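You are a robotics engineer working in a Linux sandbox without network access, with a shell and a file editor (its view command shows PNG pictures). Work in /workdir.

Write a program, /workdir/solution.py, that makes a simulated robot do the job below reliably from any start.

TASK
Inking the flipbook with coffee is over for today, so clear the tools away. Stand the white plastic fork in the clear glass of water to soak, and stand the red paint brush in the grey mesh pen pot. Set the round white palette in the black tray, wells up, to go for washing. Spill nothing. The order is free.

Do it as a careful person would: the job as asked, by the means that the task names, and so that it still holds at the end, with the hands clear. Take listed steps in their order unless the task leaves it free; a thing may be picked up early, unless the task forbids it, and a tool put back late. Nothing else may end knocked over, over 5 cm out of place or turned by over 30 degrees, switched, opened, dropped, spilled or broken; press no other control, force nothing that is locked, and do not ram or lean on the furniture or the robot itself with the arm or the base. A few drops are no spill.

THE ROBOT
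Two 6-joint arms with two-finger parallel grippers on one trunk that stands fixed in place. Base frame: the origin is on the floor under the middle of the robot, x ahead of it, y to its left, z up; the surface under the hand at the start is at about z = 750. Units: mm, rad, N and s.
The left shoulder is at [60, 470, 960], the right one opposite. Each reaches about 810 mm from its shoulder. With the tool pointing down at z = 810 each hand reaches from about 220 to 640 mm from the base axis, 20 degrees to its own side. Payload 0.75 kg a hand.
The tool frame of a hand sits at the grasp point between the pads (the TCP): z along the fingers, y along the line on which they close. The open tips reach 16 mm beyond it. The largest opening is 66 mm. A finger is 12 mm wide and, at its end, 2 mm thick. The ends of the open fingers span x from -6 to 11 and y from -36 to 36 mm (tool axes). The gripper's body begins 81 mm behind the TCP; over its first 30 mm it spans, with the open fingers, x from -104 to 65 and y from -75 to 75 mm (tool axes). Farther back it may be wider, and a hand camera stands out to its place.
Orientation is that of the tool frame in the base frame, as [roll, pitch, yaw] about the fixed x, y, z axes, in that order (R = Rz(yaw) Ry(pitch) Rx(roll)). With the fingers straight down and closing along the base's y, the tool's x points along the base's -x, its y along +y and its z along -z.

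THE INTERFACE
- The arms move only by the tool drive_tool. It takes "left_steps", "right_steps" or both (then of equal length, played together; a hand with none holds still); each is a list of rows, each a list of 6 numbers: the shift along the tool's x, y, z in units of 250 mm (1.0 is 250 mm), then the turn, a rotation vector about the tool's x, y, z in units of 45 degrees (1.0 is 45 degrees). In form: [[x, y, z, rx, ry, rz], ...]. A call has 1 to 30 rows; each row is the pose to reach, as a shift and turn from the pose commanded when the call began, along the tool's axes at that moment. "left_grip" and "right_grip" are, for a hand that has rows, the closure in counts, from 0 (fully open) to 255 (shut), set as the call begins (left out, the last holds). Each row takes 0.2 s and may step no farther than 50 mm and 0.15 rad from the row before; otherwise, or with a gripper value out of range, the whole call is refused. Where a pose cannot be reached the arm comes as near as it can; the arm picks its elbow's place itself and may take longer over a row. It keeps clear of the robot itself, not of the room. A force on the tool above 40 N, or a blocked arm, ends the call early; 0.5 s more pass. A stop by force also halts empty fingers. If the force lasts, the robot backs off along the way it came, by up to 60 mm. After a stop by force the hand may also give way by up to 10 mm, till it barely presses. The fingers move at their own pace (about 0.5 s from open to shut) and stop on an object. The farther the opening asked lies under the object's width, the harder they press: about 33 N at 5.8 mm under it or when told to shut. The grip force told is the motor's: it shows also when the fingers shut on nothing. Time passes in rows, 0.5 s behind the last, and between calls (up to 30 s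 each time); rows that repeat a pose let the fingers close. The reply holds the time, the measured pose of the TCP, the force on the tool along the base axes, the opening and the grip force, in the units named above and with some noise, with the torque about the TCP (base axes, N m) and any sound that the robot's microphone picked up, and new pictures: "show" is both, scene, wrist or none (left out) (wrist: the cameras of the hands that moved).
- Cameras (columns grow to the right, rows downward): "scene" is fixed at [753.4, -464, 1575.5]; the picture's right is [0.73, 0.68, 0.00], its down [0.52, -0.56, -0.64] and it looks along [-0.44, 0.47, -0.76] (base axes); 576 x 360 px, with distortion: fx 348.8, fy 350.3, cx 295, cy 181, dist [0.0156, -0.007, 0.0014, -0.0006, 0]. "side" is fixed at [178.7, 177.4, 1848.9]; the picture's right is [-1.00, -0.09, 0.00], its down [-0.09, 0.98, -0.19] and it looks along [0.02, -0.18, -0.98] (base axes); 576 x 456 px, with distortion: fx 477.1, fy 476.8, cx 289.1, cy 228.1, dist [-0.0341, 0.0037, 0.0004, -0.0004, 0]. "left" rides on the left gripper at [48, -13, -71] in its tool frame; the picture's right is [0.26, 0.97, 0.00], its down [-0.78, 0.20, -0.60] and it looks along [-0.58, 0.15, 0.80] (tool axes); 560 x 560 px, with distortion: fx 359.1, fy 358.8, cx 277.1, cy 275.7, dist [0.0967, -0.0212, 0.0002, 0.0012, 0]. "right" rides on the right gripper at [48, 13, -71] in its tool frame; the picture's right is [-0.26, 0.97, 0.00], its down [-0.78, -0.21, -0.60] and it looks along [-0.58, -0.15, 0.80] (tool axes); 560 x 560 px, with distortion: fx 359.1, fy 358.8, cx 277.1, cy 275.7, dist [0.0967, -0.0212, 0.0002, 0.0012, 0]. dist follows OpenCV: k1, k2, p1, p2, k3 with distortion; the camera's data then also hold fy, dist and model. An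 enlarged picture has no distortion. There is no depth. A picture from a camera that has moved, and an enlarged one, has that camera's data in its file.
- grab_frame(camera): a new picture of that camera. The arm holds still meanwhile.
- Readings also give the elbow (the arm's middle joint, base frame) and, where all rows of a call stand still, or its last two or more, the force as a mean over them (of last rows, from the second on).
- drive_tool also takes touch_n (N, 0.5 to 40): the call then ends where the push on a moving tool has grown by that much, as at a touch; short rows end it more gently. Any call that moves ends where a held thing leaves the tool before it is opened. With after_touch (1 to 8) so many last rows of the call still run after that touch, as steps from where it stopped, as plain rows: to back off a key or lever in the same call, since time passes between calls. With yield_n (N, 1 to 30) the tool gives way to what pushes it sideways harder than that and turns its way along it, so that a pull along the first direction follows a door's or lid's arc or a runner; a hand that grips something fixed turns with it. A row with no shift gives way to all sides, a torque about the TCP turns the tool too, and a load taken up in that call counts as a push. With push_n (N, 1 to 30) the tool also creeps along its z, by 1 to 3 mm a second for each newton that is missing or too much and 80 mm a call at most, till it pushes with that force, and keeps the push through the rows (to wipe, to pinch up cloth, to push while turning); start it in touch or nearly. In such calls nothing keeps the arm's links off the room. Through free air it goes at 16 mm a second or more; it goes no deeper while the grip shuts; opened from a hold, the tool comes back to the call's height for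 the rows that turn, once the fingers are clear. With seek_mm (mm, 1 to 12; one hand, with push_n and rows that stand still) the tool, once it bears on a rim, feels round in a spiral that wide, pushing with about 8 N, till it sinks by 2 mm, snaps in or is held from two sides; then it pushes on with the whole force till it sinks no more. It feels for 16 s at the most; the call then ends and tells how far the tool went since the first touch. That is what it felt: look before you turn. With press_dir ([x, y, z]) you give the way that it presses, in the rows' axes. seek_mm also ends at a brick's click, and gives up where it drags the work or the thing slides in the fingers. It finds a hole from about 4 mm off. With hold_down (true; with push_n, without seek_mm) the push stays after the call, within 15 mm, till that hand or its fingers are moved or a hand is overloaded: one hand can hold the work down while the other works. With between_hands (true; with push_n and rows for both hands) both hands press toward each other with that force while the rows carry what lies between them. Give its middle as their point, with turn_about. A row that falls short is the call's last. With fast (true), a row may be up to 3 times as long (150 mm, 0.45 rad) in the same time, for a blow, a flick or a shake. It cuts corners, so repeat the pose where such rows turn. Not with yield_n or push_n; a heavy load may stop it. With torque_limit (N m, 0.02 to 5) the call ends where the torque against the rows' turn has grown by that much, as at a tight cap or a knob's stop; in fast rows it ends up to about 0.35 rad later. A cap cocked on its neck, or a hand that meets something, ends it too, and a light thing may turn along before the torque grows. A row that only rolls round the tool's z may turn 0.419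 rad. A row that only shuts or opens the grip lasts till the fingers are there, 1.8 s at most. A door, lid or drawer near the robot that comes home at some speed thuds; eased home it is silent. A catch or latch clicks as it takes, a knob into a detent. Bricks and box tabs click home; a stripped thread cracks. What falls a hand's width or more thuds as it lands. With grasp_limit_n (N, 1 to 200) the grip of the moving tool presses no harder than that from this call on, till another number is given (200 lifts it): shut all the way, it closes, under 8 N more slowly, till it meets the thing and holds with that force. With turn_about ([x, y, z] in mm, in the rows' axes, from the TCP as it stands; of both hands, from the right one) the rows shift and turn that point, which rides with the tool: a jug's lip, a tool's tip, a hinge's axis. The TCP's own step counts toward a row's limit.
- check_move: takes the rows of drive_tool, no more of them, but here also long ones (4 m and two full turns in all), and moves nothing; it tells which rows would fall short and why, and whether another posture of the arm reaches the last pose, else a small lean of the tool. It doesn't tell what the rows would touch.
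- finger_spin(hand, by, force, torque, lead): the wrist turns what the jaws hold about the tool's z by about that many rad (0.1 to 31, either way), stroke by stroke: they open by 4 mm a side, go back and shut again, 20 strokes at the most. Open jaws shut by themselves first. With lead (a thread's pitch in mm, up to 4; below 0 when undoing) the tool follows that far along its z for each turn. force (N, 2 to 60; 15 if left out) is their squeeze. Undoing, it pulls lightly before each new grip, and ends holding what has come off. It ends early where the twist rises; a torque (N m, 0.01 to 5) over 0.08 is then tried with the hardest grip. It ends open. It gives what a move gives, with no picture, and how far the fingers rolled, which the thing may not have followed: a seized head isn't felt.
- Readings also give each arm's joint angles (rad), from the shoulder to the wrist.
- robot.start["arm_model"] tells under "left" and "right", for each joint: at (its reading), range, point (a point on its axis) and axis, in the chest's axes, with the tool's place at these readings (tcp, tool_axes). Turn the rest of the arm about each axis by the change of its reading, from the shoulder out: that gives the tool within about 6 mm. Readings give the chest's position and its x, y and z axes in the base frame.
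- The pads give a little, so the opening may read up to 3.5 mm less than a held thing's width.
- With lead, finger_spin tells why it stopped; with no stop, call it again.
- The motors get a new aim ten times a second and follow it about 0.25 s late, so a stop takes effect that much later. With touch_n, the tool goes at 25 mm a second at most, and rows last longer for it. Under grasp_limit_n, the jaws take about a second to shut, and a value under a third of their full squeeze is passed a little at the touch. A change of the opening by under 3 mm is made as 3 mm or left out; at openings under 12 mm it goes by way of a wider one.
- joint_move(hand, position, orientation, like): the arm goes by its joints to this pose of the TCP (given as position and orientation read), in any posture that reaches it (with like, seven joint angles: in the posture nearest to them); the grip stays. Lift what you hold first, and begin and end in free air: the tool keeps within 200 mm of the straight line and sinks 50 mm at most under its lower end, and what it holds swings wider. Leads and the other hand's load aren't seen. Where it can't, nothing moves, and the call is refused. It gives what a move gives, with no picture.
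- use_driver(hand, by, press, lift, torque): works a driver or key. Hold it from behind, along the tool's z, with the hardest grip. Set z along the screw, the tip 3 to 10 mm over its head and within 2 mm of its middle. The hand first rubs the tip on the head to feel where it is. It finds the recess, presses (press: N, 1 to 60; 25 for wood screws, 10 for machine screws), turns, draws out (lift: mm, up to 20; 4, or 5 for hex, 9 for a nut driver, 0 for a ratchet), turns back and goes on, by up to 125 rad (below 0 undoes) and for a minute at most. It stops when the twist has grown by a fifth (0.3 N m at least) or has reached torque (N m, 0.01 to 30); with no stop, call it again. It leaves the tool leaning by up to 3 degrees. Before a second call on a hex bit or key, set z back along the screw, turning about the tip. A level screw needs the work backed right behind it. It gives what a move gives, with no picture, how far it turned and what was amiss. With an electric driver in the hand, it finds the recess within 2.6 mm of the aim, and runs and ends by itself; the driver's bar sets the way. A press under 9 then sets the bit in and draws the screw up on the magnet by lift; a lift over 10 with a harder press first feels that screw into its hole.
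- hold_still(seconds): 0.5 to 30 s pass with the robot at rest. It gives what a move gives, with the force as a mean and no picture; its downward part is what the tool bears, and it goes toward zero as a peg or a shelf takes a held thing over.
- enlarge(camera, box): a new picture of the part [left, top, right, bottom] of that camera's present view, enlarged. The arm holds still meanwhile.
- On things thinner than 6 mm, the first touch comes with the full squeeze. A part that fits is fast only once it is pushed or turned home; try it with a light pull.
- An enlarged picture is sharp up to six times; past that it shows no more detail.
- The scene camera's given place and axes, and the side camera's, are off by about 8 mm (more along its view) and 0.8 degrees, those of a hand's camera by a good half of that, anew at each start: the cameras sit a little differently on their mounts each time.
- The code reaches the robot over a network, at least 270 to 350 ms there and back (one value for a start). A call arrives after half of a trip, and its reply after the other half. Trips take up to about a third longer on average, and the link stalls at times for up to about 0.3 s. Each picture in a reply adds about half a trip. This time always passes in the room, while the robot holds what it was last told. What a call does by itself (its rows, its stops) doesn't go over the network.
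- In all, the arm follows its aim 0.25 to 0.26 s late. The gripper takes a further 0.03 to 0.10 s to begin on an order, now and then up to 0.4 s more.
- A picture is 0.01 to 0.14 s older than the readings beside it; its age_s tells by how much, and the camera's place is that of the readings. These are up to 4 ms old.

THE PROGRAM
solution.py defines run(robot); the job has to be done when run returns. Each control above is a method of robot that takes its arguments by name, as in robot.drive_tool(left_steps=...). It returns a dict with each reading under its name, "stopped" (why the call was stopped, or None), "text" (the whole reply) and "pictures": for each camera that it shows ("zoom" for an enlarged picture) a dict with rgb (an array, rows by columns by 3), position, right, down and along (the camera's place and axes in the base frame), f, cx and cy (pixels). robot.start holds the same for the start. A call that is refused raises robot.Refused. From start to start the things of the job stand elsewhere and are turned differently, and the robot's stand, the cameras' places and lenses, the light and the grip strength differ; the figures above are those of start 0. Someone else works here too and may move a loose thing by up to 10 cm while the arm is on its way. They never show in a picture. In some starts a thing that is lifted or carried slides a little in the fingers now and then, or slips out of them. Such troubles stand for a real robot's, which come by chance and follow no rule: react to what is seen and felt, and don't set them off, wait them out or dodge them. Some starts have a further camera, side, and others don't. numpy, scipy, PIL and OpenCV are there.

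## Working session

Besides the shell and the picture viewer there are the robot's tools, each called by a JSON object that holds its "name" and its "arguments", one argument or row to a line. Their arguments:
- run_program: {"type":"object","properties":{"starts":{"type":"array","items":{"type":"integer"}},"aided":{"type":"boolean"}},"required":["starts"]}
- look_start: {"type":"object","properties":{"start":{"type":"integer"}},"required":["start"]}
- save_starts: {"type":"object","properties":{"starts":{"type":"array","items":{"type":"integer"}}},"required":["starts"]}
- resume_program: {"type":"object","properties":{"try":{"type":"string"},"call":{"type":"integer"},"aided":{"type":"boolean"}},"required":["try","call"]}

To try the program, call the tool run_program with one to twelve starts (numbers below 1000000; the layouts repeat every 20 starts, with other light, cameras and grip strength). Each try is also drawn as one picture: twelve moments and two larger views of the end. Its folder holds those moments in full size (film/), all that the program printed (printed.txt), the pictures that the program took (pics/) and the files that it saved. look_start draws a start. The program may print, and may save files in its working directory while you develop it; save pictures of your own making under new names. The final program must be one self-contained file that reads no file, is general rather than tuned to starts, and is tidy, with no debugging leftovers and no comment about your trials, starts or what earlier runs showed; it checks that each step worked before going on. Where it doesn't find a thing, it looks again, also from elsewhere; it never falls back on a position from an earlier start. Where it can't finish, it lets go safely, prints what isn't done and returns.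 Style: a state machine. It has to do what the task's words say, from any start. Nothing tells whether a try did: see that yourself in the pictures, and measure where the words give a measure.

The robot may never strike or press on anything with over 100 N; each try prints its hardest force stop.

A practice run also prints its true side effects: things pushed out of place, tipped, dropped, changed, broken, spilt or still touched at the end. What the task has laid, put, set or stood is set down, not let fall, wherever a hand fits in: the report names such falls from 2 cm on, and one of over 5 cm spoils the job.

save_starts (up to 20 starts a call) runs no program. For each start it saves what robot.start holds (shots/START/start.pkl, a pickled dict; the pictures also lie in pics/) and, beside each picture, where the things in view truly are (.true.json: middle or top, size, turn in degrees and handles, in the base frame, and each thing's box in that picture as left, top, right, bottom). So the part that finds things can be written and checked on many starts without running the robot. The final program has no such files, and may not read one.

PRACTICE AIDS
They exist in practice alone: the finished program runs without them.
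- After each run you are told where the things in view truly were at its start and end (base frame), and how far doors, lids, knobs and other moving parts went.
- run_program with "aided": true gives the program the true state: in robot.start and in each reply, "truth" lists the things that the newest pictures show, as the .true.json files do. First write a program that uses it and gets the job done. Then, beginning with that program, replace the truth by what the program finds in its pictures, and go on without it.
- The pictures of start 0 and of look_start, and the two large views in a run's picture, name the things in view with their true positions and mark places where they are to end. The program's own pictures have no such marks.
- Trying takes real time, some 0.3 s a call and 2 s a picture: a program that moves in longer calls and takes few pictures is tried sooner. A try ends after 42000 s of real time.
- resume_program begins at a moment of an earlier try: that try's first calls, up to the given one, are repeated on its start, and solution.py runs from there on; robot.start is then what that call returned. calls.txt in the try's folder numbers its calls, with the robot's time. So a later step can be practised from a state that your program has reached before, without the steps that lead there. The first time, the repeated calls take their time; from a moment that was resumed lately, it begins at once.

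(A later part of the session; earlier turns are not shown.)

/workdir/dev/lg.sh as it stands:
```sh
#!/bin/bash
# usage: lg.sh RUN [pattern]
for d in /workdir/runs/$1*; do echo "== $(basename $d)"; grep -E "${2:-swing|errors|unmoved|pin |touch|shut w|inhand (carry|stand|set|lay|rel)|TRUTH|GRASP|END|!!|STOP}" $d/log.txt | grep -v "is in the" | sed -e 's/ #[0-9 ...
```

{"name": "run_program", "arguments": {
  "starts": [204,210,205,212,213,214,216,217,218,219,223,226],
  "aided": true
}}

```text
start 204: the program ran to its end; ended at 647 s after 251 calls; force stops 0; side effects: none; picture: runs/027_start204/film.png
truly, at the start (base frame, mm): stained plastic fork middle [430.0, -126.0, 756.0], turned -90.0 degrees; rinsing glass middle [327.0, -38.0, 796.0], turned 36.0 degrees; paint palette middle [553.0, -57.0, 757.0], turned -77.0 degrees; card tray top [370.0, 210.0, 754.0], turned -90.0 degrees; paint brush middle [470.0, -263.0, 753.0], turned -90.0 degrees; pen pot middle [261.0, -216.0, 799.0], turned 118.0 degrees; card tray middle [370.0, 210.0, 782.0], turned -90.0 degrees
truly, at the end (base frame, mm): stained plastic fork middle [345.0, -38.0, 820.0], turned -2.0 degrees; rinsing glass middle [327.0, -38.0, 796.0], turned 36.0 degrees; paint palette middle [323.0, 210.0, 761.0], turned 179.0 degrees; card tray top [370.0, 210.0, 754.0], turned -90.0 degrees; paint brush middle [277.0, -226.0, 830.0], turned 148.0 degrees; pen pot middle [261.0, -216.0, 799.0], turned 118.0 degrees; pencil middle [350.0, 562.0, 754.0], turned -90.0 degrees; paper napkin middle [470.0, -400.0, 750.0], its own corners [[393.0, -350.0, 750.0], [420.0, -477.0, 750.0], [547.0, -450.0, 751.0], [520.0, -323.0, 751.0]], 100% lying open; half-inked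 card middle [520.0, 450.0, 759.0], its own corners [[472.0, 526.0, 759.0], [472.0, 374.0, 759.0], [568.0, 374.0, 759.0], [568.0, 526.0, 759.0]], 100% lying open; light pad middle [525.0, 470.0, 754.0], turned -90.0 degrees; eraser middle [470.0, 640.0, 755.0], turned -20.0 degrees; card tray middle [370.0, 210.0, 783.0], turned -90.0 degrees; wrapped pack of cards middle [560.0, -540.0, 762.0], turned -10.0 degrees
truly, parts that move: light pad power key slides from 0 (shut) to 2 (open) mm: -0 at the start, -0 to -0 on the way, -0 at the end; desk fan vanes turns from 0 (shut) to 180 (open) degrees: 0 at the start, 0 to 0 on the way, 0 at the end; key lamp switch turns from -8 (shut) to 8 (open) degrees: 8 at the start, 8 to 8 on the way, 8 at the end; dial turns from 0 (shut) to 355 (open) degrees: 0 at the start, 0 to 0 on the way, 0 at the end; desk fan speed dial turns from 0 (shut) to 120 (open) degrees: 0 at the start, 0 to 0 on the way, 0 at the end
In 'approach': the fork is not under the hand.
The fork is in the glass.
The brush is in the pot.
The palette is in the tray.

start 210: the program ran to its end; ended at 645 s after 220 calls; force stops 0; side effects: none; picture: runs/027_start210/film.png
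truly, at the start (base frame, mm): stained plastic fork middle [490.0, -34.0, 756.0], turned 79.0 degrees; rinsing glass middle [387.0, -30.0, 796.0], turned -53.0 degrees; paint palette middle [621.0, -91.0, 757.0], turned -92.0 degrees; card tray top [420.0, 210.0, 754.0], turned -90.0 degrees; paint brush middle [508.0, -282.0, 753.0], turned -89.0 degrees; pen pot middle [272.0, -264.0, 799.0], turned 141.0 degrees; card tray middle [420.0, 210.0, 782.0], turned -90.0 degrees; finished card middle [656.0, 187.0, 750.0], its own corners [[607.0, 263.0, 750.0], [608.0, 111.0, 750.0], [705.0, 111.0, 750.0], [703.0, 264.0, 750.0]], 100% lying open; small coffee jug middle [610.0, -260.0, 790.0], turned -65.0 degrees
truly, at the end (base frame, mm): stained plastic fork middle [405.0, -30.0, 820.0], turned 1.0 degrees; rinsing glass middle [387.0, -30.0, 796.0], turned -53.0 degrees; paint palette middle [621.0, -91.0, 757.0], turned -92.0 degrees; card tray top [420.0, 210.0, 754.0], turned -90.0 degrees; paint brush middle [270.0, -246.0, 830.0], turned -74.0 degrees; pen pot middle [272.0, -264.0, 799.0], turned 141.0 degrees; pencil middle [400.0, 562.0, 754.0], turned -90.0 degrees; paper napkin middle [520.0, -400.0, 750.0], its own corners [[443.0, -350.0, 750.0], [470.0, -477.0, 750.0], [597.0, -450.0, 751.0], [570.0, -323.0, 751.0]], 100% lying open; eraser middle [520.0, 640.0, 755.0], turned -20.0 degrees; card tray middle [420.0, 210.0, 782.0], turned -90.0 degrees; half-inked card middle [570.0, 450.0, 759.0], its own corners [[522.0, 526.0, 759.0], [522.0, 374.0, 759.0], [618.0, 374.0, 759.0], [618.0, 526.0, 759.0]], 100% lying open
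truly, parts that move: desk fan vanes turns from 0 (shut) to 180 (open) degrees: 0 at the start, 0 to 0 on the way, 0 at the end; key lamp switch turns from -8 (shut) to 8 (open) degrees: 8 at the start, 8 to 8 on the way, 8 at the end; dial turns from 0 (shut) to 355 (open) degrees: 0 at the start, 0 to 0 on the way, 0 at the end; desk fan speed dial turns from 0 (shut) to 120 (open) degrees: 0 at the start, 0 to 0 on the way, 0 at the end; light pad power key slides from 0 (shut) to 2 (open) mm: -0 at the start, -0 to -0 on the way, -0 at the end
The fork is in the glass.
The brush is in the pot.
Not done: the palette is not in the tray.

start 205: the program ran to its end; ended at 578 s after 215 calls; force stops 0; side effects: none; picture: runs/027_start205/film.png
truly, at the start (base frame, mm): stained plastic fork middle [480.0, 188.0, 756.0], turned 110.0 degrees; rinsing glass middle [341.0, 173.0, 796.0], turned -121.0 degrees; paint palette middle [624.0, 172.0, 757.0], turned 82.0 degrees; card tray top [420.0, 410.0, 754.0], turned -90.0 degrees; paint brush middle [491.0, -110.0, 754.0], turned -63.0 degrees; pen pot middle [259.0, -32.0, 799.0], turned 171.0 degrees; card tray middle [420.0, 410.0, 782.0], turned -90.0 degrees; small coffee jug middle [610.0, -60.0, 790.0], turned -65.0 degrees; paper napkin middle [520.0, -200.0, 750.0], its own corners [[443.0, -150.0, 750.0], [470.0, -277.0, 750.0], [597.0, -250.0, 751.0], [570.0, -123.0, 751.0]], 100% lying open; finished card middle [656.0, 387.0, 750.0], its own corners [[607.0, 463.0, 750.0], [608.0, 311.0, 750.0], [705.0, 312.0, 750.0], [703.0, 464.0, 750.0]], 100% lying open
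truly, at the end (base frame, mm): stained plastic fork middle [356.0, 182.0, 820.0], turned 40.0 degrees; rinsing glass middle [341.0, 173.0, 796.0], turned -120.0 degrees; paint palette middle [472.0, 408.0, 761.0], turned 84.0 degrees; card tray top [420.0, 410.0, 754.0], turned -90.0 degrees; paint brush middle [251.0, -14.0, 830.0], turned -71.0 degrees; pen pot middle [259.0, -32.0, 799.0], turned 171.0 degrees; card tray middle [420.0, 410.0, 783.0], turned -90.0 degrees; mug middle [570.0, -700.0, 957.0], turned 110.0 degrees
truly, parts that move: desk fan vanes turns from 0 (shut) to 180 (open) degrees: 0 at the start, 0 to 0 on the way, 0 at the end; desk fan speed dial turns from 0 (shut) to 120 (open) degrees: 0 at the start, 0 to 0 on the way, 0 at the end; dial turns from 0 (shut) to 355 (open) degrees: 0 at the start, 0 to 0 on the way, 0 at the end; key lamp switch turns from -8 (shut) to 8 (open) degrees: 8 at the start, 8 to 8 on the way, 8 at the end; light pad power key slides from 0 (shut) to 2 (open) mm: -0 at the start, -0 to -0 on the way, -0 at the end
The fork is in the glass.
The brush is in the pot.
The palette is in the tray.

start 212: the program ran to its end; ended at 649 s after 247 calls; force stops 0; side effects: none; picture: runs/027_start212/film.png
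truly, at the start (base frame, mm): stained plastic fork middle [445.0, -70.0, 756.0], turned -94.0 degrees; rinsing glass middle [294.0, -48.0, 796.0], turned -39.0 degrees; paint palette middle [605.0, -53.0, 757.0], turned 20.0 degrees; card tray top [420.0, 210.0, 754.0], turned -90.0 degrees; paint brush middle [440.0, -297.0, 753.0], turned -72.0 degrees; pen pot middle [232.0, -213.0, 799.0], turned -60.0 degrees; card tray middle [420.0, 210.0, 782.0], turned -90.0 degrees
truly, at the end (base frame, mm): stained plastic fork middle [312.0, -46.0, 820.0], turned 1.0 degrees; rinsing glass middle [294.0, -48.0, 796.0], turned -39.0 degrees; paint palette middle [471.0, 214.0, 761.0], turned 80.0 degrees; card tray top [420.0, 210.0, 754.0], turned -90.0 degrees; paint brush middle [223.0, -195.0, 830.0], turned -55.0 degrees; pen pot middle [232.0, -213.0, 799.0], turned -60.0 degrees; pencil middle [400.0, 562.0, 754.0], turned -90.0 degrees; paper napkin middle [520.0, -400.0, 750.0], its own corners [[443.0, -350.0, 750.0], [470.0, -477.0, 750.0], [597.0, -450.0, 751.0], [570.0, -323.0, 751.0]], 100% lying open; card tray middle [420.0, 210.0, 783.0], turned -90.0 degrees; half-inked card middle [570.0, 450.0, 759.0], its own corners [[522.0, 526.0, 759.0], [522.0, 374.0, 759.0], [618.0, 374.0, 759.0], [618.0, 526.0, 759.0]], 100% lying open; eraser middle [520.0, 640.0, 755.0], turned -20.0 degrees
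truly, parts that move: desk fan vanes turns from 0 (shut) to 180 (open) degrees: 0 at the start, 0 to 0 on the way, 0 at the end; dial turns from 0 (shut) to 355 (open) degrees: 0 at the start, 0 to 0 on the way, 0 at the end; desk fan speed dial turns from 0 (shut) to 120 (open) degrees: 0 at the start, 0 to 0 on the way, 0 at the end; light pad power key slides from 0 (shut) to 2 (open) mm: -0 at the start, -0 to -0 on the way, -0 at the end
The fork is in the glass.
The brush is in the pot.
The palette is in the tray.

start 213: the program ran to its end; ended at 804 s after 306 calls; force stops 0; side effects: none; picture: runs/027_start213/film.png
truly, at the start (base frame, mm): stained plastic fork middle [431.0, -28.0, 756.0], turned 121.0 degrees; rinsing glass middle [302.0, -68.0, 796.0], turned 163.0 degrees; paint palette middle [597.0, -33.0, 757.0], turned -92.0 degrees; card tray top [370.0, 210.0, 754.0], turned -90.0 degrees; paint brush middle [389.0, -246.0, 753.0], turned 180.0 degrees; pen pot middle [225.0, -198.0, 799.0], turned -16.0 degrees; card tray middle [370.0, 210.0, 782.0], turned -90.0 degrees; small coffee jug middle [560.0, -260.0, 790.0], turned -65.0 degrees; paper napkin middle [470.0, -400.0, 750.0], its own corners [[393.0, -350.0, 750.0], [420.0, -477.0, 750.0], [547.0, -450.0, 751.0], [520.0, -323.0, 751.0]], 100% lying open; finished card middle [606.0, 187.0, 750.0], its own corners [[557.0, 263.0, 750.0], [558.0, 111.0, 750.0], [655.0, 111.0, 750.0], [653.0, 264.0, 750.0]], 100% lying open
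truly, at the end (base frame, mm): stained plastic fork middle [295.0, -84.0, 820.0], turned -109.0 degrees; rinsing glass middle [302.0, -68.0, 796.0], turned 163.0 degrees; paint palette middle [418.0, 214.0, 761.0], turned -27.0 degrees; card tray top [370.0, 210.0, 754.0], turned -90.0 degrees; paint brush middle [206.0, -195.0, 831.0], turned -26.0 degrees; pen pot middle [226.0, -198.0, 799.0], turned -16.0 degrees; pencil middle [350.0, 562.0, 754.0], turned -90.0 degrees; paper napkin middle [470.0, -400.0, 750.0], its own corners [[393.0, -350.0, 750.0], [420.0, -477.0, 750.0], [547.0, -450.0, 751.0], [520.0, -323.0, 751.0]], 100% lying open; half-inked card middle [520.0, 450.0, 759.0], its own corners [[472.0, 526.0, 759.0], [472.0, 374.0, 759.0], [568.0, 374.0, 759.0], [568.0, 526.0, 759.0]], 100% lying open; light pad middle [525.0, 470.0, 754.0], turned -90.0 degrees; eraser middle [470.0, 640.0, 755.0], turned -20.0 degrees; card tray middle [370.0, 210.0, 783.0], turned -90.0 degrees; wrapped pack of cards middle [560.0, -540.0, 762.0], turned -10.0 degrees
truly, parts that move: light pad power key slides from 0 (shut) to 2 (open) mm: -0 at the start, -0 to -0 on the way, -0 at the end; desk fan vanes turns from 0 (shut) to 180 (open) degrees: 0 at the start, 0 to 0 on the way, 0 at the end; key lamp switch turns from -8 (shut) to 8 (open) degrees: 8 at the start, 8 to 8 on the way, 8 at the end; dial turns from 0 (shut) to 355 (open) degrees: 0 at the start, 0 to 0 on the way, 0 at the end; desk fan speed dial turns from 0 (shut) to 120 (open) degrees: 0 at the start, 0 to 0 on the way, 0 at the end
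In 'approach': the brush is not under the hand.
In 'grasp': the left arm stopped: stopped in row 7 (left hand): the held thing left the tool; the commanded pose is now the measured one.
The fork is in the glass.
The brush is in the pot.
The palette is in the tray.

start 214: the program ran to its end; ended at 711 s after 280 calls; force stops 0; side effects: none; picture: runs/027_start214/film.png
truly, at the start (base frame, mm): stained plastic fork middle [381.0, -45.0, 756.0], turned -85.0 degrees; rinsing glass middle [270.0, -62.0, 796.0], turned 13.0 degrees; paint palette middle [573.0, -37.0, 757.0], turned -97.0 degrees; card tray top [370.0, 210.0, 754.0], turned -90.0 degrees; paint brush middle [479.0, -240.0, 753.0], turned -97.0 degrees; pen pot middle [298.0, -202.0, 799.0], turned -73.0 degrees; card tray middle [370.0, 210.0, 782.0], turned -90.0 degrees; small coffee jug middle [560.0, -260.0, 790.0], turned -65.0 degrees; finished card middle [606.0, 187.0, 750.0], its own corners [[557.0, 263.0, 750.0], [558.0, 111.0, 750.0], [655.0, 111.0, 750.0], [653.0, 264.0, 750.0]], 100% lying open; paper napkin middle [470.0, -400.0, 750.0], its own corners [[393.0, -350.0, 750.0], [420.0, -477.0, 750.0], [547.0, -450.0, 751.0], [520.0, -323.0, 751.0]], 100% lying open
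truly, at the end (base frame, mm): stained plastic fork middle [255.0, -52.0, 820.0], turned 142.0 degrees; rinsing glass middle [270.0, -62.0, 796.0], turned 13.0 degrees; paint palette middle [421.0, 206.0, 761.0], turned -56.0 degrees; card tray top [370.0, 210.0, 754.0], turned -90.0 degrees; paint brush middle [279.0, -197.0, 830.0], turned -12.0 degrees; pen pot middle [298.0, -202.0, 799.0], turned -73.0 degrees; pencil middle [350.0, 562.0, 754.0], turned -90.0 degrees; paper napkin middle [470.0, -400.0, 750.0], its own corners [[393.0, -350.0, 750.0], [420.0, -477.0, 750.0], [547.0, -450.0, 751.0], [520.0, -323.0, 751.0]], 100% lying open; half-inked card middle [520.0, 450.0, 759.0], its own corners [[472.0, 526.0, 759.0], [472.0, 374.0, 759.0], [568.0, 374.0, 759.0], [568.0, 526.0, 759.0]], 100% lying open; light pad middle [525.0, 470.0, 754.0], turned -90.0 degrees; eraser middle [470.0, 640.0, 755.0], turned -20.0 degrees; card tray middle [370.0, 210.0, 783.0], turned -90.0 degrees; wrapped pack of cards middle [560.0, -540.0, 762.0], turned -10.0 degrees
truly, parts that move: light pad power key slides from 0 (shut) to 2 (open) mm: -0 at the start, -0 to -0 on the way, -0 at the end; desk fan vanes turns from 0 (shut) to 180 (open) degrees: 0 at the start, 0 to 0 on the way, 0 at the end; dial turns from 0 (shut) to 355 (open) degrees: 0 at the start, 0 to 0 on the way, 0 at the end; desk fan speed dial turns from 0 (shut) to 120 (open) degrees: 0 at the start, 0 to 0 on the way, 0 at the end; key lamp switch turns from -8 (shut) to 8 (open) degrees: 8 at the start, 8 to 8 on the way, 8 at the end
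In 'grasp': the right arm stopped: stopped in row 7 (right hand): the held thing left the tool; the commanded pose is now the measured one.
The fork is in the glass.
The brush is in the pot.
The palette is in the tray.

start 216: the program ran to its end; ended at 623 s after 226 calls; force stops 0; side effects: none; picture: runs/027_start216/film.png
truly, at the start (base frame, mm): stained plastic fork middle [447.0, 79.0, 756.0], turned -96.0 degrees; rinsing glass middle [234.0, 92.0, 796.0], turned 162.0 degrees; paint palette middle [606.0, 53.0, 757.0], turned -86.0 degrees; card tray top [420.0, 310.0, 754.0], turned -90.0 degrees; paint brush middle [438.0, -235.0, 753.0], turned -128.0 degrees; pen pot middle [349.0, -64.0, 799.0], turned -159.0 degrees; card tray middle [420.0, 310.0, 782.0], turned -90.0 degrees; small coffee jug middle [610.0, -160.0, 790.0], turned -65.0 degrees; paper napkin middle [520.0, -300.0, 750.0], its own corners [[443.0, -250.0, 750.0], [470.0, -377.0, 750.0], [597.0, -350.0, 751.0], [570.0, -223.0, 751.0]], 100% lying open
truly, at the end (base frame, mm): stained plastic fork middle [217.0, 86.0, 820.0], turned -163.0 degrees; rinsing glass middle [234.0, 92.0, 796.0], turned 162.0 degrees; paint palette middle [468.0, 309.0, 761.0], turned -95.0 degrees; card tray top [420.0, 310.0, 754.0], turned -90.0 degrees; paint brush middle [353.0, -45.0, 830.0], turned -94.0 degrees; pen pot middle [349.0, -64.0, 799.0], turned -159.0 degrees; card tray middle [420.0, 310.0, 783.0], turned -90.0 degrees; pencil middle [400.0, 662.0, 754.0], turned -90.0 degrees
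truly, parts that move: desk fan vanes turns from 0 (shut) to 180 (open) degrees: 0 at the start, 0 to 0 on the way, 0 at the end; key lamp switch turns from -8 (shut) to 8 (open) degrees: 8 at the start, 8 to 8 on the way, 8 at the end; desk fan speed dial turns from 0 (shut) to 120 (open) degrees: 0 at the start, 0 to 0 on the way, 0 at the end; light pad power key slides from 0 (shut) to 2 (open) mm: -0 at the start, -0 to -0 on the way, -0 at the end; dial turns from 0 (shut) to 355 (open) degrees: 0 at the start, 0 to 0 on the way, 0 at the end
The fork is in the glass.
The brush is in the pot.
The palette is in the tray.

start 217: the program ran to its end; ended at 591 s after 227 calls; force stops 0; side effects: none; picture: runs/027_start217/film.png
truly, at the start (base frame, mm): stained plastic fork middle [463.0, -311.0, 756.0], turned -92.0 degrees; rinsing glass middle [278.0, -108.0, 796.0], turned -20.0 degrees; paint palette middle [617.0, -197.0, 757.0], turned -91.0 degrees; card tray top [420.0, 110.0, 754.0], turned -90.0 degrees; paint brush middle [516.0, -331.0, 753.0], turned -91.0 degrees; pen pot middle [242.0, -337.0, 799.0], turned -129.0 degrees; card tray middle [420.0, 110.0, 782.0], turned -90.0 degrees; paper napkin middle [520.0, -500.0, 750.0], its own corners [[443.0, -450.0, 750.0], [470.0, -577.0, 750.0], [597.0, -550.0, 751.0], [570.0, -423.0, 751.0]], 100% lying open; small coffee jug middle [610.0, -360.0, 790.0], turned -65.0 degrees
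truly, at the end (base frame, mm): stained plastic fork middle [267.0, -97.0, 822.0], turned 143.0 degrees; rinsing glass middle [278.0, -108.0, 796.0], turned -20.0 degrees; paint palette middle [397.0, 96.0, 761.0], turned -45.0 degrees; card tray top [420.0, 110.0, 754.0], turned -90.0 degrees; paint brush middle [226.0, -327.0, 830.0], turned -37.0 degrees; pen pot middle [242.0, -337.0, 799.0], turned -129.0 degrees; pencil middle [400.0, 462.0, 754.0], turned -90.0 degrees; eraser middle [520.0, 540.0, 755.0], turned -20.0 degrees; paper napkin middle [520.0, -500.0, 750.0], its own corners [[443.0, -450.0, 750.0], [470.0, -577.0, 750.0], [597.0, -550.0, 751.0], [570.0, -423.0, 751.0]], 100% lying open
truly, parts that move: desk fan vanes turns from 0 (shut) to 180 (open) degrees: 0 at the start, 0 to 0 on the way, 0 at the end; key lamp switch turns from -8 (shut) to 8 (open) degrees: 8 at the start, 8 to 8 on the way, 8 at the end; dial turns from 0 (shut) to 355 (open) degrees: 0 at the start, 0 to 0 on the way, 0 at the end; light pad power key slides from 0 (shut) to 2 (open) mm: -0 at the start, -0 to -0 on the way, -0 at the end; desk fan speed dial turns from 0 (shut) to 120 (open) degrees: 0 at the start, 0 to 0 on the way, 0 at the end
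In 'gauge': the right arm stopped: stopped in row 10 (right hand): the held thing left the tool; the commanded pose is now the measured one.
The fork is in the glass.
The brush is in the pot.
The palette is in the tray.

start 218: the program ran to its end; ended at 762 s after 279 calls; force stops 0; side effects: none; picture: runs/027_start218/film.png
truly, at the start (base frame, mm): stained plastic fork middle [495.0, 27.0, 756.0], turned -58.0 degrees; rinsing glass middle [390.0, 72.0, 796.0], turned -92.0 degrees; paint palette middle [640.0, 195.0, 757.0], turned -90.0 degrees; card tray top [420.0, 410.0, 754.0], turned -90.0 degrees; paint brush middle [431.0, -93.0, 753.0], turned 174.0 degrees; pen pot middle [279.0, -82.0, 799.0], turned 170.0 degrees; card tray middle [420.0, 410.0, 782.0], turned -90.0 degrees; small coffee jug middle [610.0, -60.0, 790.0], turned -65.0 degrees; paper napkin middle [520.0, -200.0, 750.0], its own corners [[443.0, -150.0, 750.0], [470.0, -277.0, 750.0], [597.0, -250.0, 751.0], [570.0, -123.0, 751.0]], 100% lying open; finished card middle [656.0, 387.0, 750.0], its own corners [[607.0, 463.0, 750.0], [608.0, 311.0, 750.0], [705.0, 311.0, 750.0], [703.0, 464.0, 750.0]], 100% lying open
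truly, at the end (base frame, mm): stained plastic fork middle [407.0, 65.0, 820.0], turned -23.0 degrees; rinsing glass middle [390.0, 72.0, 796.0], turned -92.0 degrees; paint palette middle [469.0, 409.0, 761.0], turned -113.0 degrees; card tray top [420.0, 410.0, 754.0], turned -90.0 degrees; paint brush middle [275.0, -64.0, 830.0], turned -71.0 degrees; pen pot middle [279.0, -82.0, 799.0], turned 170.0 degrees; card tray middle [420.0, 410.0, 783.0], turned -90.0 degrees; mug middle [570.0, -700.0, 957.0], turned 110.0 degrees
truly, parts that move: desk fan vanes turns from 0 (shut) to 180 (open) degrees: 0 at the start, 0 to 0 on the way, 0 at the end; desk fan speed dial turns from 0 (shut) to 120 (open) degrees: 0 at the start, 0 to 0 on the way, 0 at the end; key lamp switch turns from -8 (shut) to 8 (open) degrees: 8 at the start, 8 to 8 on the way, 8 at the end; dial turns from 0 (shut) to 355 (open) degrees: 0 at the start, 0 to 0 on the way, 0 at the end; light pad power key slides from 0 (shut) to 2 (open) mm: -0 at the start, -0 to -0 on the way, -0 at the end
The fork is in the glass.
The brush is in the pot.
The palette is in the tray.

start 219: the program ran to its end; ended at 587 s after 214 calls; force stops 0; side effects: none; picture: runs/027_start219/film.png
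truly, at the start (base frame, mm): stained plastic fork middle [468.0, -147.0, 756.0], turned -93.0 degrees; rinsing glass middle [345.0, 64.0, 796.0], turned 85.0 degrees; paint palette middle [590.0, 46.0, 757.0], turned -90.0 degrees; card tray top [370.0, 260.0, 754.0], turned -90.0 degrees; paint brush middle [400.0, -183.0, 753.0], turned -91.0 degrees; pen pot middle [265.0, -127.0, 799.0], turned -83.0 degrees; card tray middle [370.0, 260.0, 782.0], turned -90.0 degrees; small coffee jug middle [560.0, -210.0, 790.0], turned -65.0 degrees; paper napkin middle [470.0, -350.0, 750.0], its own corners [[393.0, -300.0, 750.0], [420.0, -427.0, 750.0], [547.0, -400.0, 751.0], [520.0, -273.0, 751.0]], 100% lying open
truly, at the end (base frame, mm): stained plastic fork middle [361.0, 72.0, 820.0], turned 18.0 degrees; rinsing glass middle [345.0, 64.0, 796.0], turned 85.0 degrees; paint palette middle [422.0, 245.0, 761.0], turned -123.0 degrees; card tray top [370.0, 260.0, 754.0], turned -90.0 degrees; paint brush middle [246.0, -121.0, 830.0], turned -29.0 degrees; pen pot middle [265.0, -127.0, 799.0], turned -83.0 degrees; pencil middle [350.0, 612.0, 754.0], turned -90.0 degrees; card tray middle [370.0, 260.0, 783.0], turned -90.0 degrees; paper napkin middle [470.0, -350.0, 750.0], its own corners [[393.0, -300.0, 750.0], [420.0, -427.0, 750.0], [547.0, -400.0, 751.0], [520.0, -273.0, 751.0]], 100% lying open; half-inked card middle [520.0, 500.0, 759.0], its own corners [[472.0, 576.0, 759.0], [472.0, 424.0, 759.0], [568.0, 424.0, 759.0], [568.0, 576.0, 759.0]], 100% lying open; light pad middle [525.0, 520.0, 754.0], turned -90.0 degrees; wrapped pack of cards middle [560.0, -490.0, 762.0], turned -10.0 degrees; eraser middle [470.0, 690.0, 755.0], turned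 -20.0 degrees
truly, parts that move: light pad power key slides from 0 (shut) to 2 (open) mm: -0 at the start, -0 to -0 on the way, -0 at the end; desk fan vanes turns from 0 (shut) to 180 (open) degrees: 0 at the start, 0 to 0 on the way, 0 at the end; desk fan speed dial turns from 0 (shut) to 120 (open) degrees: 0 at the start, 0 to 0 on the way, 0 at the end; dial turns from 0 (shut) to 355 (open) degrees: 0 at the start, 0 to 0 on the way, 0 at the end
The fork is in the glass.
The brush is in the pot.
The palette is in the tray.

start 223: the program ran to its end; ended at 597 s after 217 calls; force stops 0; side effects: none; picture: runs/027_start223/film.png
truly, at the start (base frame, mm): stained plastic fork middle [428.0, -76.0, 756.0], turned -96.0 degrees; rinsing glass middle [420.0, 62.0, 796.0], turned 14.0 degrees; paint palette middle [590.0, 46.0, 757.0], turned -90.0 degrees; card tray top [370.0, 260.0, 754.0], turned -90.0 degrees; paint brush middle [445.0, -263.0, 754.0], turned -114.0 degrees; pen pot middle [290.0, -240.0, 799.0], turned -93.0 degrees; card tray middle [370.0, 260.0, 782.0], turned -90.0 degrees; small coffee jug middle [560.0, -210.0, 790.0], turned -65.0 degrees; paper napkin middle [470.0, -350.0, 750.0], its own corners [[393.0, -300.0, 750.0], [420.0, -427.0, 750.0], [547.0, -400.0, 751.0], [520.0, -273.0, 751.0]], 100% lying open; finished card middle [606.0, 237.0, 750.0], its own corners [[557.0, 313.0, 750.0], [558.0, 161.0, 750.0], [655.0, 162.0, 750.0], [653.0, 314.0, 750.0]], 100% lying open
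truly, at the end (base frame, mm): stained plastic fork middle [437.0, 69.0, 820.0], turned 21.0 degrees; rinsing glass middle [420.0, 62.0, 796.0], turned 14.0 degrees; paint palette middle [394.0, 260.0, 761.0], turned -17.0 degrees; card tray top [370.0, 260.0, 754.0], turned -90.0 degrees; paint brush middle [280.0, -223.0, 831.0], turned -53.0 degrees; pen pot middle [290.0, -240.0, 799.0], turned -93.0 degrees; pencil middle [350.0, 612.0, 754.0], turned -90.0 degrees; card tray middle [370.0, 260.0, 783.0], turned -90.0 degrees; paper napkin middle [470.0, -350.0, 750.0], its own corners [[393.0, -300.0, 750.0], [420.0, -427.0, 750.0], [547.0, -400.0, 751.0], [520.0, -273.0, 751.0]], 100% lying open; half-inked card middle [520.0, 500.0, 759.0], its own corners [[472.0, 576.0, 759.0], [472.0, 424.0, 759.0], [568.0, 424.0, 759.0], [568.0, 576.0, 759.0]], 100% lying open; light pad middle [525.0, 520.0, 754.0], turned -90.0 degrees; wrapped pack of cards middle [560.0, -490.0, 762.0], turned -10.0 degrees; eraser middle [470.0, 690.0, 755.0], turned -20.0 degrees
truly, parts that move: light pad power key slides from 0 (shut) to 2 (open) mm: -0 at the start, -0 to -0 on the way, -0 at the end; desk fan vanes turns from 0 (shut) to 180 (open) degrees: 0 at the start, 0 to 0 on the way, 0 at the end; key lamp switch turns from -8 (shut) to 8 (open) degrees: 8 at the start, 8 to 8 on the way, 8 at the end; dial turns from 0 (shut) to 355 (open) degrees: 0 at the start, 0 to 0 on the way, 0 at the end; desk fan speed dial turns from 0 (shut) to 120 (open) degrees: 0 at the start, 0 to 0 on the way, 0 at the end
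The fork is in the glass.
The brush is in the pot.
The palette is in the tray.

start 226: the program ran to its end; ended at 703 s after 251 calls; force stops 0; side effects: none; picture: runs/027_start226/film.png
truly, at the start (base frame, mm): stained plastic fork middle [505.0, 40.0, 756.0], turned -86.0 degrees; rinsing glass middle [234.0, 107.0, 796.0], turned 107.0 degrees; paint palette middle [634.0, 79.0, 757.0], turned -82.0 degrees; card tray top [420.0, 310.0, 754.0], turned -90.0 degrees; paint brush middle [453.0, -104.0, 753.0], turned -102.0 degrees; pen pot middle [238.0, -35.0, 799.0], turned -170.0 degrees; card tray middle [420.0, 310.0, 782.0], turned -90.0 degrees; small coffee jug middle [610.0, -160.0, 790.0], turned -65.0 degrees; paper napkin middle [520.0, -300.0, 750.0], its own corners [[443.0, -250.0, 750.0], [470.0, -377.0, 750.0], [597.0, -350.0, 751.0], [570.0, -223.0, 751.0]], 100% lying open
truly, at the end (base frame, mm): stained plastic fork middle [249.0, 118.0, 821.0], turned 30.0 degrees; rinsing glass middle [234.0, 107.0, 796.0], turned 107.0 degrees; paint palette middle [469.0, 311.0, 761.0], turned -92.0 degrees; card tray top [420.0, 310.0, 754.0], turned -90.0 degrees; paint brush middle [219.0, -30.0, 831.0], turned -28.0 degrees; pen pot middle [238.0, -35.0, 799.0], turned -170.0 degrees; card tray middle [420.0, 310.0, 783.0], turned -90.0 degrees; pencil middle [400.0, 662.0, 754.0], turned -90.0 degrees
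truly, parts that move: desk fan vanes turns from 0 (shut) to 180 (open) degrees: 0 at the start, 0 to 0 on the way, 0 at the end; key lamp switch turns from -8 (shut) to 8 (open) degrees: 8 at the start, 8 to 8 on the way, 8 at the end; dial turns from 0 (shut) to 355 (open) degrees: 0 at the start, 0 to 0 on the way, 0 at the end; desk fan speed dial turns from 0 (shut) to 120 (open) degrees: 0 at the start, 0 to 0 on the way, 0 at the end; light pad power key slides from 0 (shut) to 2 (open) mm: -0 at the start, -0 to -0 on the way, -0 at the end
In 'grasp': the fork is not held well.
The fork is in the glass.
The brush is in the pot.
The palette is in the tray.
```

```bash
cd /workdir && cut -c1-170 runs/027_start210/log.txt | head -120
```

```text
   0.0 #0 SURVEY 
  18.3 #12    see sc+si pal(-11,-10) pot(-1,-10) jug(-19,4) gla(-11,-9) tra(-6,-19) for(-10,-8/0) bru(-4,-10/-0) unsure pal,pot,jug,gla,tra,for,bru cpu 24.0
  18.3 #12 CALIBRATE 
  52.0 #14    mount [-2.2 -1.8  3. ] 0.79
  57.7 #16    mount [-8.  -8.   6.2] 0.75
 169.5 #43    errors [[3.7, -0.2, 1.1], [1.7, 0.6, 1.3]] max 1.7 misfit 0.4 [81, 120, 98, 120, 117, 105, 120, 120] [-3.7 -3.3]
 169.5 #43 SEARCH palette
 193.9 #48    see ri pal(-3,-3)* jug(-10,10)* bru(-4,-6/-0)* unsure pot,gla,tra,for cpu 1.8
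 193.9 #48 SEARCH pot
 205.3 #51    see ri pot(-4,-4)* unsure gla,tra,for cpu 2.2
 205.3 #51 SEARCH glass
 213.6 #53    see ri pot(-6,-5)* gla(-4,-5)* unsure tra,for,bru cpu 3.6
 213.6 #53 SEARCH tray
 233.8 #57    see le tra(-1,-2)* unsure for,bru cpu 2.5
 233.8 #57 SEARCH fork
 242.3 #59    see le pal(-3,-3)* gla(-4,-2)* for(-3,-1/-1)* unsure bru cpu 3.2
 242.3 #59 SEARCH brush
 266.5 #64    see ri pal(-2,-1)* jug(-8,14)* for(-4,-2/0)* bru(-3,-3/-0)* unsure  cpu 1.8
 266.5 #64 APPROACH brush right cost 2.2 pitch 28 twist 0 relay False L130.0
 280.2 #67    see ri bru(-3,-3/-0)* unsure  cpu 2.1
 289.4 #70    pin True [0. 0.] bru(-3,-3/-1)
 293.3 #73    pin True [1. 0.] bru(-2,-3/-1)
 293.3 #73 GRASP brush right cost 2.2 pitch 28 twist 0 relay False L130.0
 306.1 #82    touch dz 0.9 xy [0.5 0.7] F [-8.6 -5.2  8. ]
 309.1 #84    shut w 5.2
 309.1 #84    inhand shut brush true-model [ 3.3  3.1 -1.2] tilt 3 model 0 yaw -90.0 age 0
 311.4 #85 GAUGE 
 330.1 #91    swing brush 1 true 2 slant 28 at [ 318.  -202.6 1025.1] w 5.2 cpu 0.1
 330.1 #91    inhand carry_stick brush true-model [ 3.3  3.3 -2.8] tilt 74 model 73 yaw -118.0 age 0
 330.1 #91 CARRY_STICK w 5.2
 341.5 #98    unmoved pot True pot(-6,-5) [('scene', array([3., 1.])), ('side', array([2., 1.]))]
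 341.5 #98    inhand stand brush true-model [ 4.7  2.6 -4.6] tilt 73 model 72 yaw -68.0 age 0
 341.5 #98 STAND w 5.0
 346.8 #102    unmoved pot True pot(-6,-5) [('side', array([2., 2.]))]
 357.5 #109    touch dz None xy [0.3 1.3] F [ 0.3 -1.4  9.8]
 358.8 #110    inhand release brush true-model [ 4.7  3.3 -3.6] tilt 72 model 72 yaw -69.0 age 0
 363.1 #112 CHECK 
 369.6 #115    see ri pot(-3,-5)* unsure  cpu 1.7
 369.6 #115    standing brush [ 267.2 -244.9  839.7] ([270.0, -246.0, 830.0], 70)
 369.6 #115 APPROACH fork right cost 4.0 pitch 36 twist 0 relay True L115.0
 386.2 #118    see ri gla(-5,-3)* for(-4,-4/0)* unsure  cpu 1.7
 398.9 #122    pin True [ 1.  -0.2] for(-3,-4/0)
 402.9 #125    pin True [-0.8  0.2] for(-4,-4/0)
 402.9 #125 GRASP fork right cost 4.0 pitch 36 twist 0 relay True L115.0
 414.5 #133    touch dz 0.4 xy [1.6 0.5] F [ 0.9 -3.  11.5]
 417.6 #135    shut w 20.5
 417.6 #135    inhand shut fork true-model [3.2 4.5 2.6] tilt 0 model 0 yaw 79.0 age 0
 420.0 #136    inhand lay_aside fork true-model [4.1 3.8 1.8] tilt 0 model 1 yaw 79.0 age 0
 420.0 #136 LAY_ASIDE w 20.5
 429.9 #139    inhand set_down fork true-model [4.  3.9 1.3] tilt 1 model 0 yaw 90.0 age 0
 429.9 #139 SET_DOWN w 20.5
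 440.6 #147    touch dz 1.0 xy [1.9 1.4] F [-15.2  -4.4  16. ]
 441.9 #148    inhand release fork true-model [3.7 3.7 1.5] tilt 1 model 0 yaw 90.0 age 0
 446.0 #150 SEARCH fork
 452.6 #153    see ri pot(-6,-4)* for(-4,-5/0)* unsure  cpu 2.0
 452.6 #153 APPROACH fork right cost 0.7 pitch 12 twist 0 relay False L122.0
 469.3 #156    see ri for(-4,-7/0)* unsure  cpu 1.6
 477.1 #159    pin True [0. 0.] for(-4,-7/0)
 481.1 #162    pin True [0. 0.] for(-4,-7/0)
 481.1 #162 GRASP fork right cost 0.7 pitch 12 twist 0 relay False L122.0
 491.2 #169    touch dz 0.9 xy [-0.9  0.8] F [-4.5 -3.2 15.1]
 494.3 #171    shut w 11.0
 494.3 #171    inhand shut fork true-model [5.7 7.1 1.5] tilt 0 model 0 yaw 92.0 age 0
 496.7 #172 GAUGE 
 518.3 #178    swing fork 3 true 1 slant 12 at [ 360.2   80.6 1021.6] w 11.0 cpu 0.1
 518.3 #178    inhand carry_stick fork true-model [4.6 2.6 4.1] tilt 73 model 72 yaw 32.0 age 0
 518.3 #178 CARRY_STICK w 11.0
 523.6 #183    unmoved glass True gla(-5,-3) [('scene', array([ 1., -2.])), ('side', array([ 1., -2.]))]
 523.6 #183    inhand stand fork true-model [3.1 3.3 3.3] tilt 73 model 72 yaw 2.0 age 0
 523.6 #183 STAND w 11.0
 529.1 #187    unmoved glass True gla(-5,-3) [('scene', array([0., 0.])), ('side', array([ 2., -2.]))]
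 542.6 #196    touch dz None xy [0.7 0. ] F [ -5.  -14.7   6.8]
 544.0 #197    inhand release fork true-model [3.1 3.4 4.3] tilt 72 model 72 yaw 3.0 age 0
 548.3 #199 CHECK 
 554.7 #202    see ri gla(-4,-4)* unsure  cpu 1.7
 554.7 #202    standing fork [394.2 -33.2 819.1] ([405.0, -30.0, 820.0], 51)
 554.7 #202 SEARCH palette
 562.5 #204    see ri pal(-4,-2)* gla(-8,-1)* unsure tra cpu 1.8
 562.5 #204 SEARCH tray
 581.5 #208    see le tra(1,-2)* unsure  cpu 0.9
 581.5 #208 SEARCH palette
 601.0 #212    see ri pal(-3,-3)* jug(-10,9)* unsure tra cpu 1.6
 601.0 #212 SEARCH tray
 620.1 #216    see le tra(-1,0)* unsure  cpu 0.9
 620.1 #216 REVIEW 
 636.2 #219    see ri pot(-3,-5)* gla(-3,-2)* unsure pal,tra cpu 1.8
 636.2 #219    standing brush [ 265.2 -245.4  839.5] ([270.0, -246.0, 830.0], 70)
 636.2 #219 FINISH 
 645.1 #220 !! The fork is in the glass.
 645.1 #220 !! The brush is in the pot.
 645.1 #220 !! Not done: the palette is not in the tray.
 645.1 #220 END pics 57 cpu 75
```

```bash
cd /workdir && dev/lg.sh 027 "swing|FIND_CUP|!! In|BUG|errors" 120 | sed -e 's/ cpu.*//' 
```

```text
== 027_start204
 163.9 errors [[1.3, 0.3, -2.0], [-2.7, 0.9, -3.1]] max 1.6 misfit 0.6 [89, 111, 103, 96, 114, 109, 98, 120] [-2.3 -5.3]
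 289.9 swing brush 0 true 1 slant 20 at [ 281. -121.4 938.2] w 5.6
 346.7 !! In 'approach': the fork is not under the hand.
 428.3 swing fork 1 true 0 slant 20 at [ 280.9 -120. 937.4] w 11.2
== 027_start205
 173.6 errors [[2.3, 0.0, 1.6], [3.0, -0.2, 1.6]] max 2.1 misfit 0.9 [109, 120, 111, 120, 102, 105, 102, 100] [-1.7 -0.6
 393.7 swing fork 2 true 0 slant 4 at [319.2 40.4 940.9] w 10.8
 506.1 swing brush 0 true 0 slant 4 at [ 321.1 -200.9 937.9] w 5.9
== 027_start210
 169.5 errors [[3.7, -0.2, 1.1], [1.7, 0.6, 1.3]] max 1.7 misfit 0.4 [81, 120, 98, 120, 117, 105, 120, 120] [-3.7 -3.3]
 330.1 swing brush 1 true 2 slant 28 at [ 318. -202.6 1025.1] w 5.2
 518.3 swing fork 3 true 1 slant 12 at [ 360.2 80.6 1021.6] w 11.0
== 027_start212
 156.2 errors [[-0.2, 3.0, -0.3], [-1.3, -1.4, 2.1]] max 1.5 misfit 1.7 [83, 102, 91, 108, 93, 116, 106, 103] [-1.4 1.4]
 304.5 swing fork 0 true 0 slant 20 at [318.9 160.2 940.8] w 11.0
 408.2 swing brush 0 true 1 slant 12 at [ 399.1 -161. 937.3] w 6.1
== 027_start213
 166.8 errors [[2.6, 1.3, -1.8], [-0.5, 0.5, 0.9]] max 1.7 misfit 0.6 [94, 107, 98, 108, 103, 112, 112, 77] [-4.1 -3.4]
 304.9 !! In 'approach': the brush is not under the hand.
 369.2 swing brush 1 true 1 slant 12 at [ 397.3 -199.8 936.5] w 6.1
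 454.8 !! In 'grasp': the left arm stopped: stopped in row 7 (left hand): the held thing left the tool.
 555.5 swing fork 3 true 0 slant 12 at [ 361.6 -160.9 944. ] w 11.3
== 027_start214
 164.0 errors [[-0.6, 0.2, 1.4], [-1.3, 0.8, -0.2]] max 0.8 misfit 0.6 [90, 120, 120, 106, 103, 117, 97, 98] [ 0.5 -1.8]
 316.6 swing fork 16 true 13 slant 20 at [ 362. -41.1 1022.2] w 11.1
 324.6 swing fork 0 true -2 slant 36 at [ 399.1 -279.5 942.4] w 11.1
 399.1 !! In 'grasp': the right arm stopped: stopped in row 7 (right hand): the held thing left the tool.
 621.9 swing brush 0 true 0 slant 28 at [ 360.5 -42.6 1017. ] w 5.4
== 027_start216
 164.2 errors [[-0.9, -0.5, 0.9], [0.3, -0.9, 2.9]] max 1.0 misfit 0.6 [110, 119, 120, 104, 100, 101, 102, 103] [2.2 1.5
 443.0 swing brush 2 true 2 slant 12 at [ 317.6 -119.3 1026.4] w 5.9
 545.9 swing fork 4 true 4 slant -4 at [ 397.5 199.6 1022. ] w 10.8
== 027_start217
 174.4 errors [[-0.6, -0.5, 2.2], [2.0, 1.6, -0.9]] max 2.0 misfit 0.9 [96, 109, 112, 100, 120, 120, 96, 120] [-3. 3.2]
 372.6 !! In 'gauge': the right arm stopped: stopped in row 10 (right hand): the held thing left the tool.
 431.1 swing fork 24 true 10 slant 12 at [ 323.2 -161. 1017.7] w 11.6
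 438.6 swing fork 0 true 34 slant 36 at [ 279.9 -239.3 938.7] w 11.6
 517.6 swing brush 1 true 0 slant 20 at [ 279.1 -201.6 1021. ] w 5.6
== 027_start218
 175.1 errors [[-3.1, -0.6, -2.6], [0.5, 0.6, -0.6]] max 1.4 misfit 0.6 [94, 106, 103, 115, 116, 101, 101, 94] [1. 4.1]
 453.6 swing brush 1 true 2 slant 4 at [ 316.4 -278.8 944.1] w 5.9
 655.7 swing fork None true 0 slant 12 at [ 359.6 39.5 1020.2] w 11.1
 664.3 swing fork None true 0 slant 12 at [319.8 199.6 939.6] w 11.1
 685.9 swing fork 5 true 1 slant 12 at [479.1 159.4 941.8] w 11.1
== 027_start219
 155.3 errors [[2.6, 1.2, 0.6], [2.6, -0.2, 1.8]] max 1.6 misfit 0.5 [97, 120, 116, 87, 118, 118, 119, 120] [-4.6 -0.1]
 398.8 swing brush 0 true 1 slant 12 at [ 278.4 120. 1020.1] w 6.0
 501.8 swing fork 3 true 1 slant 20 at [ 277.1 120.9 1022.4] w 11.2
== 027_start223
 156.7 errors [[0.6, 0.3, -1.1], [-2.7, 0.0, 0.6]] max 1.2 misfit 0.6 [90, 115, 103, 96, 97, 105, 102, 120] [-0.5 -5.4]
 292.4 swing fork 2 true 0 slant 12 at [321.6 -39.2 942. ] w 11.3
 512.2 swing brush 0 true 2 slant -4 at [ 280.3 -80.6 1025.4] w 6.7
== 027_start226
 155.8 errors [[3.1, 1.6, 1.0], [-4.5, 1.1, -2.5]] max 1.7 misfit 0.8 [76, 90, 96, 102, 87, 110, 109, 120] [ -2.3 -10.2]
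 435.9 swing brush 1 true 2 slant 4 at [ 359. -160.8 947.8] w 5.9
 514.7 !! In 'grasp': the fork is not held well.
 623.9 swing fork 0 true 0 slant 36 at [361.7 81.2 942.3] w 11.3
```

```bash
cd /workdir && sed -n '/^def corrected/,/^def [a-z_]*(/p;/^def fit_errors/,/^$^$/p' src/20_vision.py | head -80; sed -n '/^class View/,/def of/p' src/20_vision.py; ls runs/027_start210 runs/024_start210; grep -E "APPROACH|GRASP|SET_DOWN|errors" runs/024_start210/log.txt | cut -c1-140 | head -8
```

```text
def corrected(model, view, errors):
    """An arm's model and its camera's view, set right by the errors of joints, shoulder and camera.

    The view is in the tool frame; each error is in units of its usual spread.
    """
    joints, shoulder, spin, shift = np.split(errors, [6, 9, 12])
    return (model.corrected(joints * np.radians([0.35, 0.3, 0.35, 2.0, 2.0, 2.0]), shoulder * 3.5),
            view.moved(shift * 0.6, turn(spin * np.radians(0.35))))


def fit_errors(sights, middle):
def fit_errors(sights, middle):
    """The errors of both arms, from sights (arm, joint angles, view in the tool frame, outline) of the palette.

    Returns the errors, the palette's middle and the worst misfit of a sight, in spreads.
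    """
    def misfits(x):
        parts = [x[2:]]
        for (arm, q, view, outline), own in zip(sights, x[32:].reshape(-1, 3)):
            kin, view = corrected(arm.model, view, x[2:32].reshape(2, -1)[SIDES.index(arm.side)])
            place, axes = kin.pose(q)
            view = view.moved(place + 0.5 * own, axes)
            spokes = view.ground(outline, TABLE + 12)[:, :2] - x[:2]
            slant = (x[:2] - view.position[:2]) / (view.position[2] - TABLE)
            error = np.linalg.norm(spokes, axis=1) - 78.95 - 1.5 * np.abs(unit(spokes) @ slant)
            parts.append(np.arcsinh(error / 0.5) * 0.6)
        return np.concatenate(parts)

    x = least_squares(misfits, np.r_[middle, np.zeros(30 + 3 * len(sights))], x_scale="jac").x
    return x[2:32].reshape(2, -1), x[:2], np.abs(x[32:]).max()


# A stick off the table: its cue, the contrast to its flanks, their distance, and the stretch that shows in its cup.
Streak = namedtuple("Streak", "cue contrast flank stretch")
STREAKS = {"fork": Streak(whites, 0.4, 12.0, (50.0, 148.0)), "brush": Streak(reds, 0.3, 8.0, (30.0, 130.0))}


def streak(name, view, starts, ends, play=(0.0,)):
    """How well a view shows a stick along each of these lines, if it may stray from them by any of this play."""
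    cue, contrast, flank, _ = STREAKS[name]
    points, layer = np.linspace(starts, ends, 16), cue(cv2.GaussianBlur(view.rgb, (0, 0), 1.0))
    across = unit(np.cross(ends - starts, points - view.position))
    along, beside = (np.fmax.reduce([view.sample(layer, points + offset * across) for offset in offsets])
                     for offsets in (play, (-flank, flank)))
    return np.clip(np.nan_to_num(along - beside) / contrast, 0, 1).mean(0)
class View:
    """A pinhole picture with its camera's pose, and the part of it that shows the room."""

    def __init__(self, rgb, seen, lens, position, axes):
        self.rgb, self.seen, self.lens, self.position, self.axes = rgb, seen, lens, position, axes

    @staticmethod
    def camera(picture):
        """Lens matrix, position and axes of a picture's camera."""
        fx, fy = picture["f"], picture.get("fy", picture["f"])
        lens = np.array([[fx, 0, picture["cx"]], [0, fy, picture["cy"]], [0, 0, 1]])
        axes = Rotation.from_matrix(np.array([picture[k] for k in ("right", "down", "along")]).T).as_matrix()
        return lens, np.array(picture["position"], float), axes

    @staticmethod
    def balanced(rgb):
        """The colours with the whitest things made neutral."""
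        clear = rgb[rgb.max(-1) < 250]
        white = np.median(clear[clear.min(-1) >= np.percentile(clear.min(-1), 98)], axis=0) + 1
        return rgb * np.clip(white.mean() / white, 0.9, 1.1)

    @classmethod
    def of(cls, picture):
runs/024_start210:
calls.txt
events.pkl
film
film.png
log.txt
pics
printed.txt
solution.py

runs/027_start210:
calls.txt
events.pkl
film
film.png
log.txt
pics
printed.txt
solution.py
 175.1 #44    errors [[3.6, -0.3, 1.3], [1.8, 0.6, 1.3]] max 1.7 misfit 0.5 [84, 120, 97, 120, 115, 105, 120, 120] [-3.7 -2.8]
 271.1 #65 APPROACH brush right cost 3.8 pitch 20 twist 0 relay False L124.0
 299.1 #75 GRASP brush right cost 3.8 pitch 20 twist 0 relay False L124.0
 448.1 #137 APPROACH fork right cost 4.0 pitch 36 twist 0 relay True L115.0
 487.5 #148 GRASP fork right cost 4.0 pitch 36 twist 0 relay True L115.0
 573.8 #177 APPROACH fork right cost 4.0 pitch -12 twist 0 relay False L130.0
 605.6 #187 GRASP fork right cost 4.0 pitch -12 twist 0 relay False L130.0
 667.6 #221 APPROACH palette right cost 6.5 pitch -28 twist 240 relay True L
```

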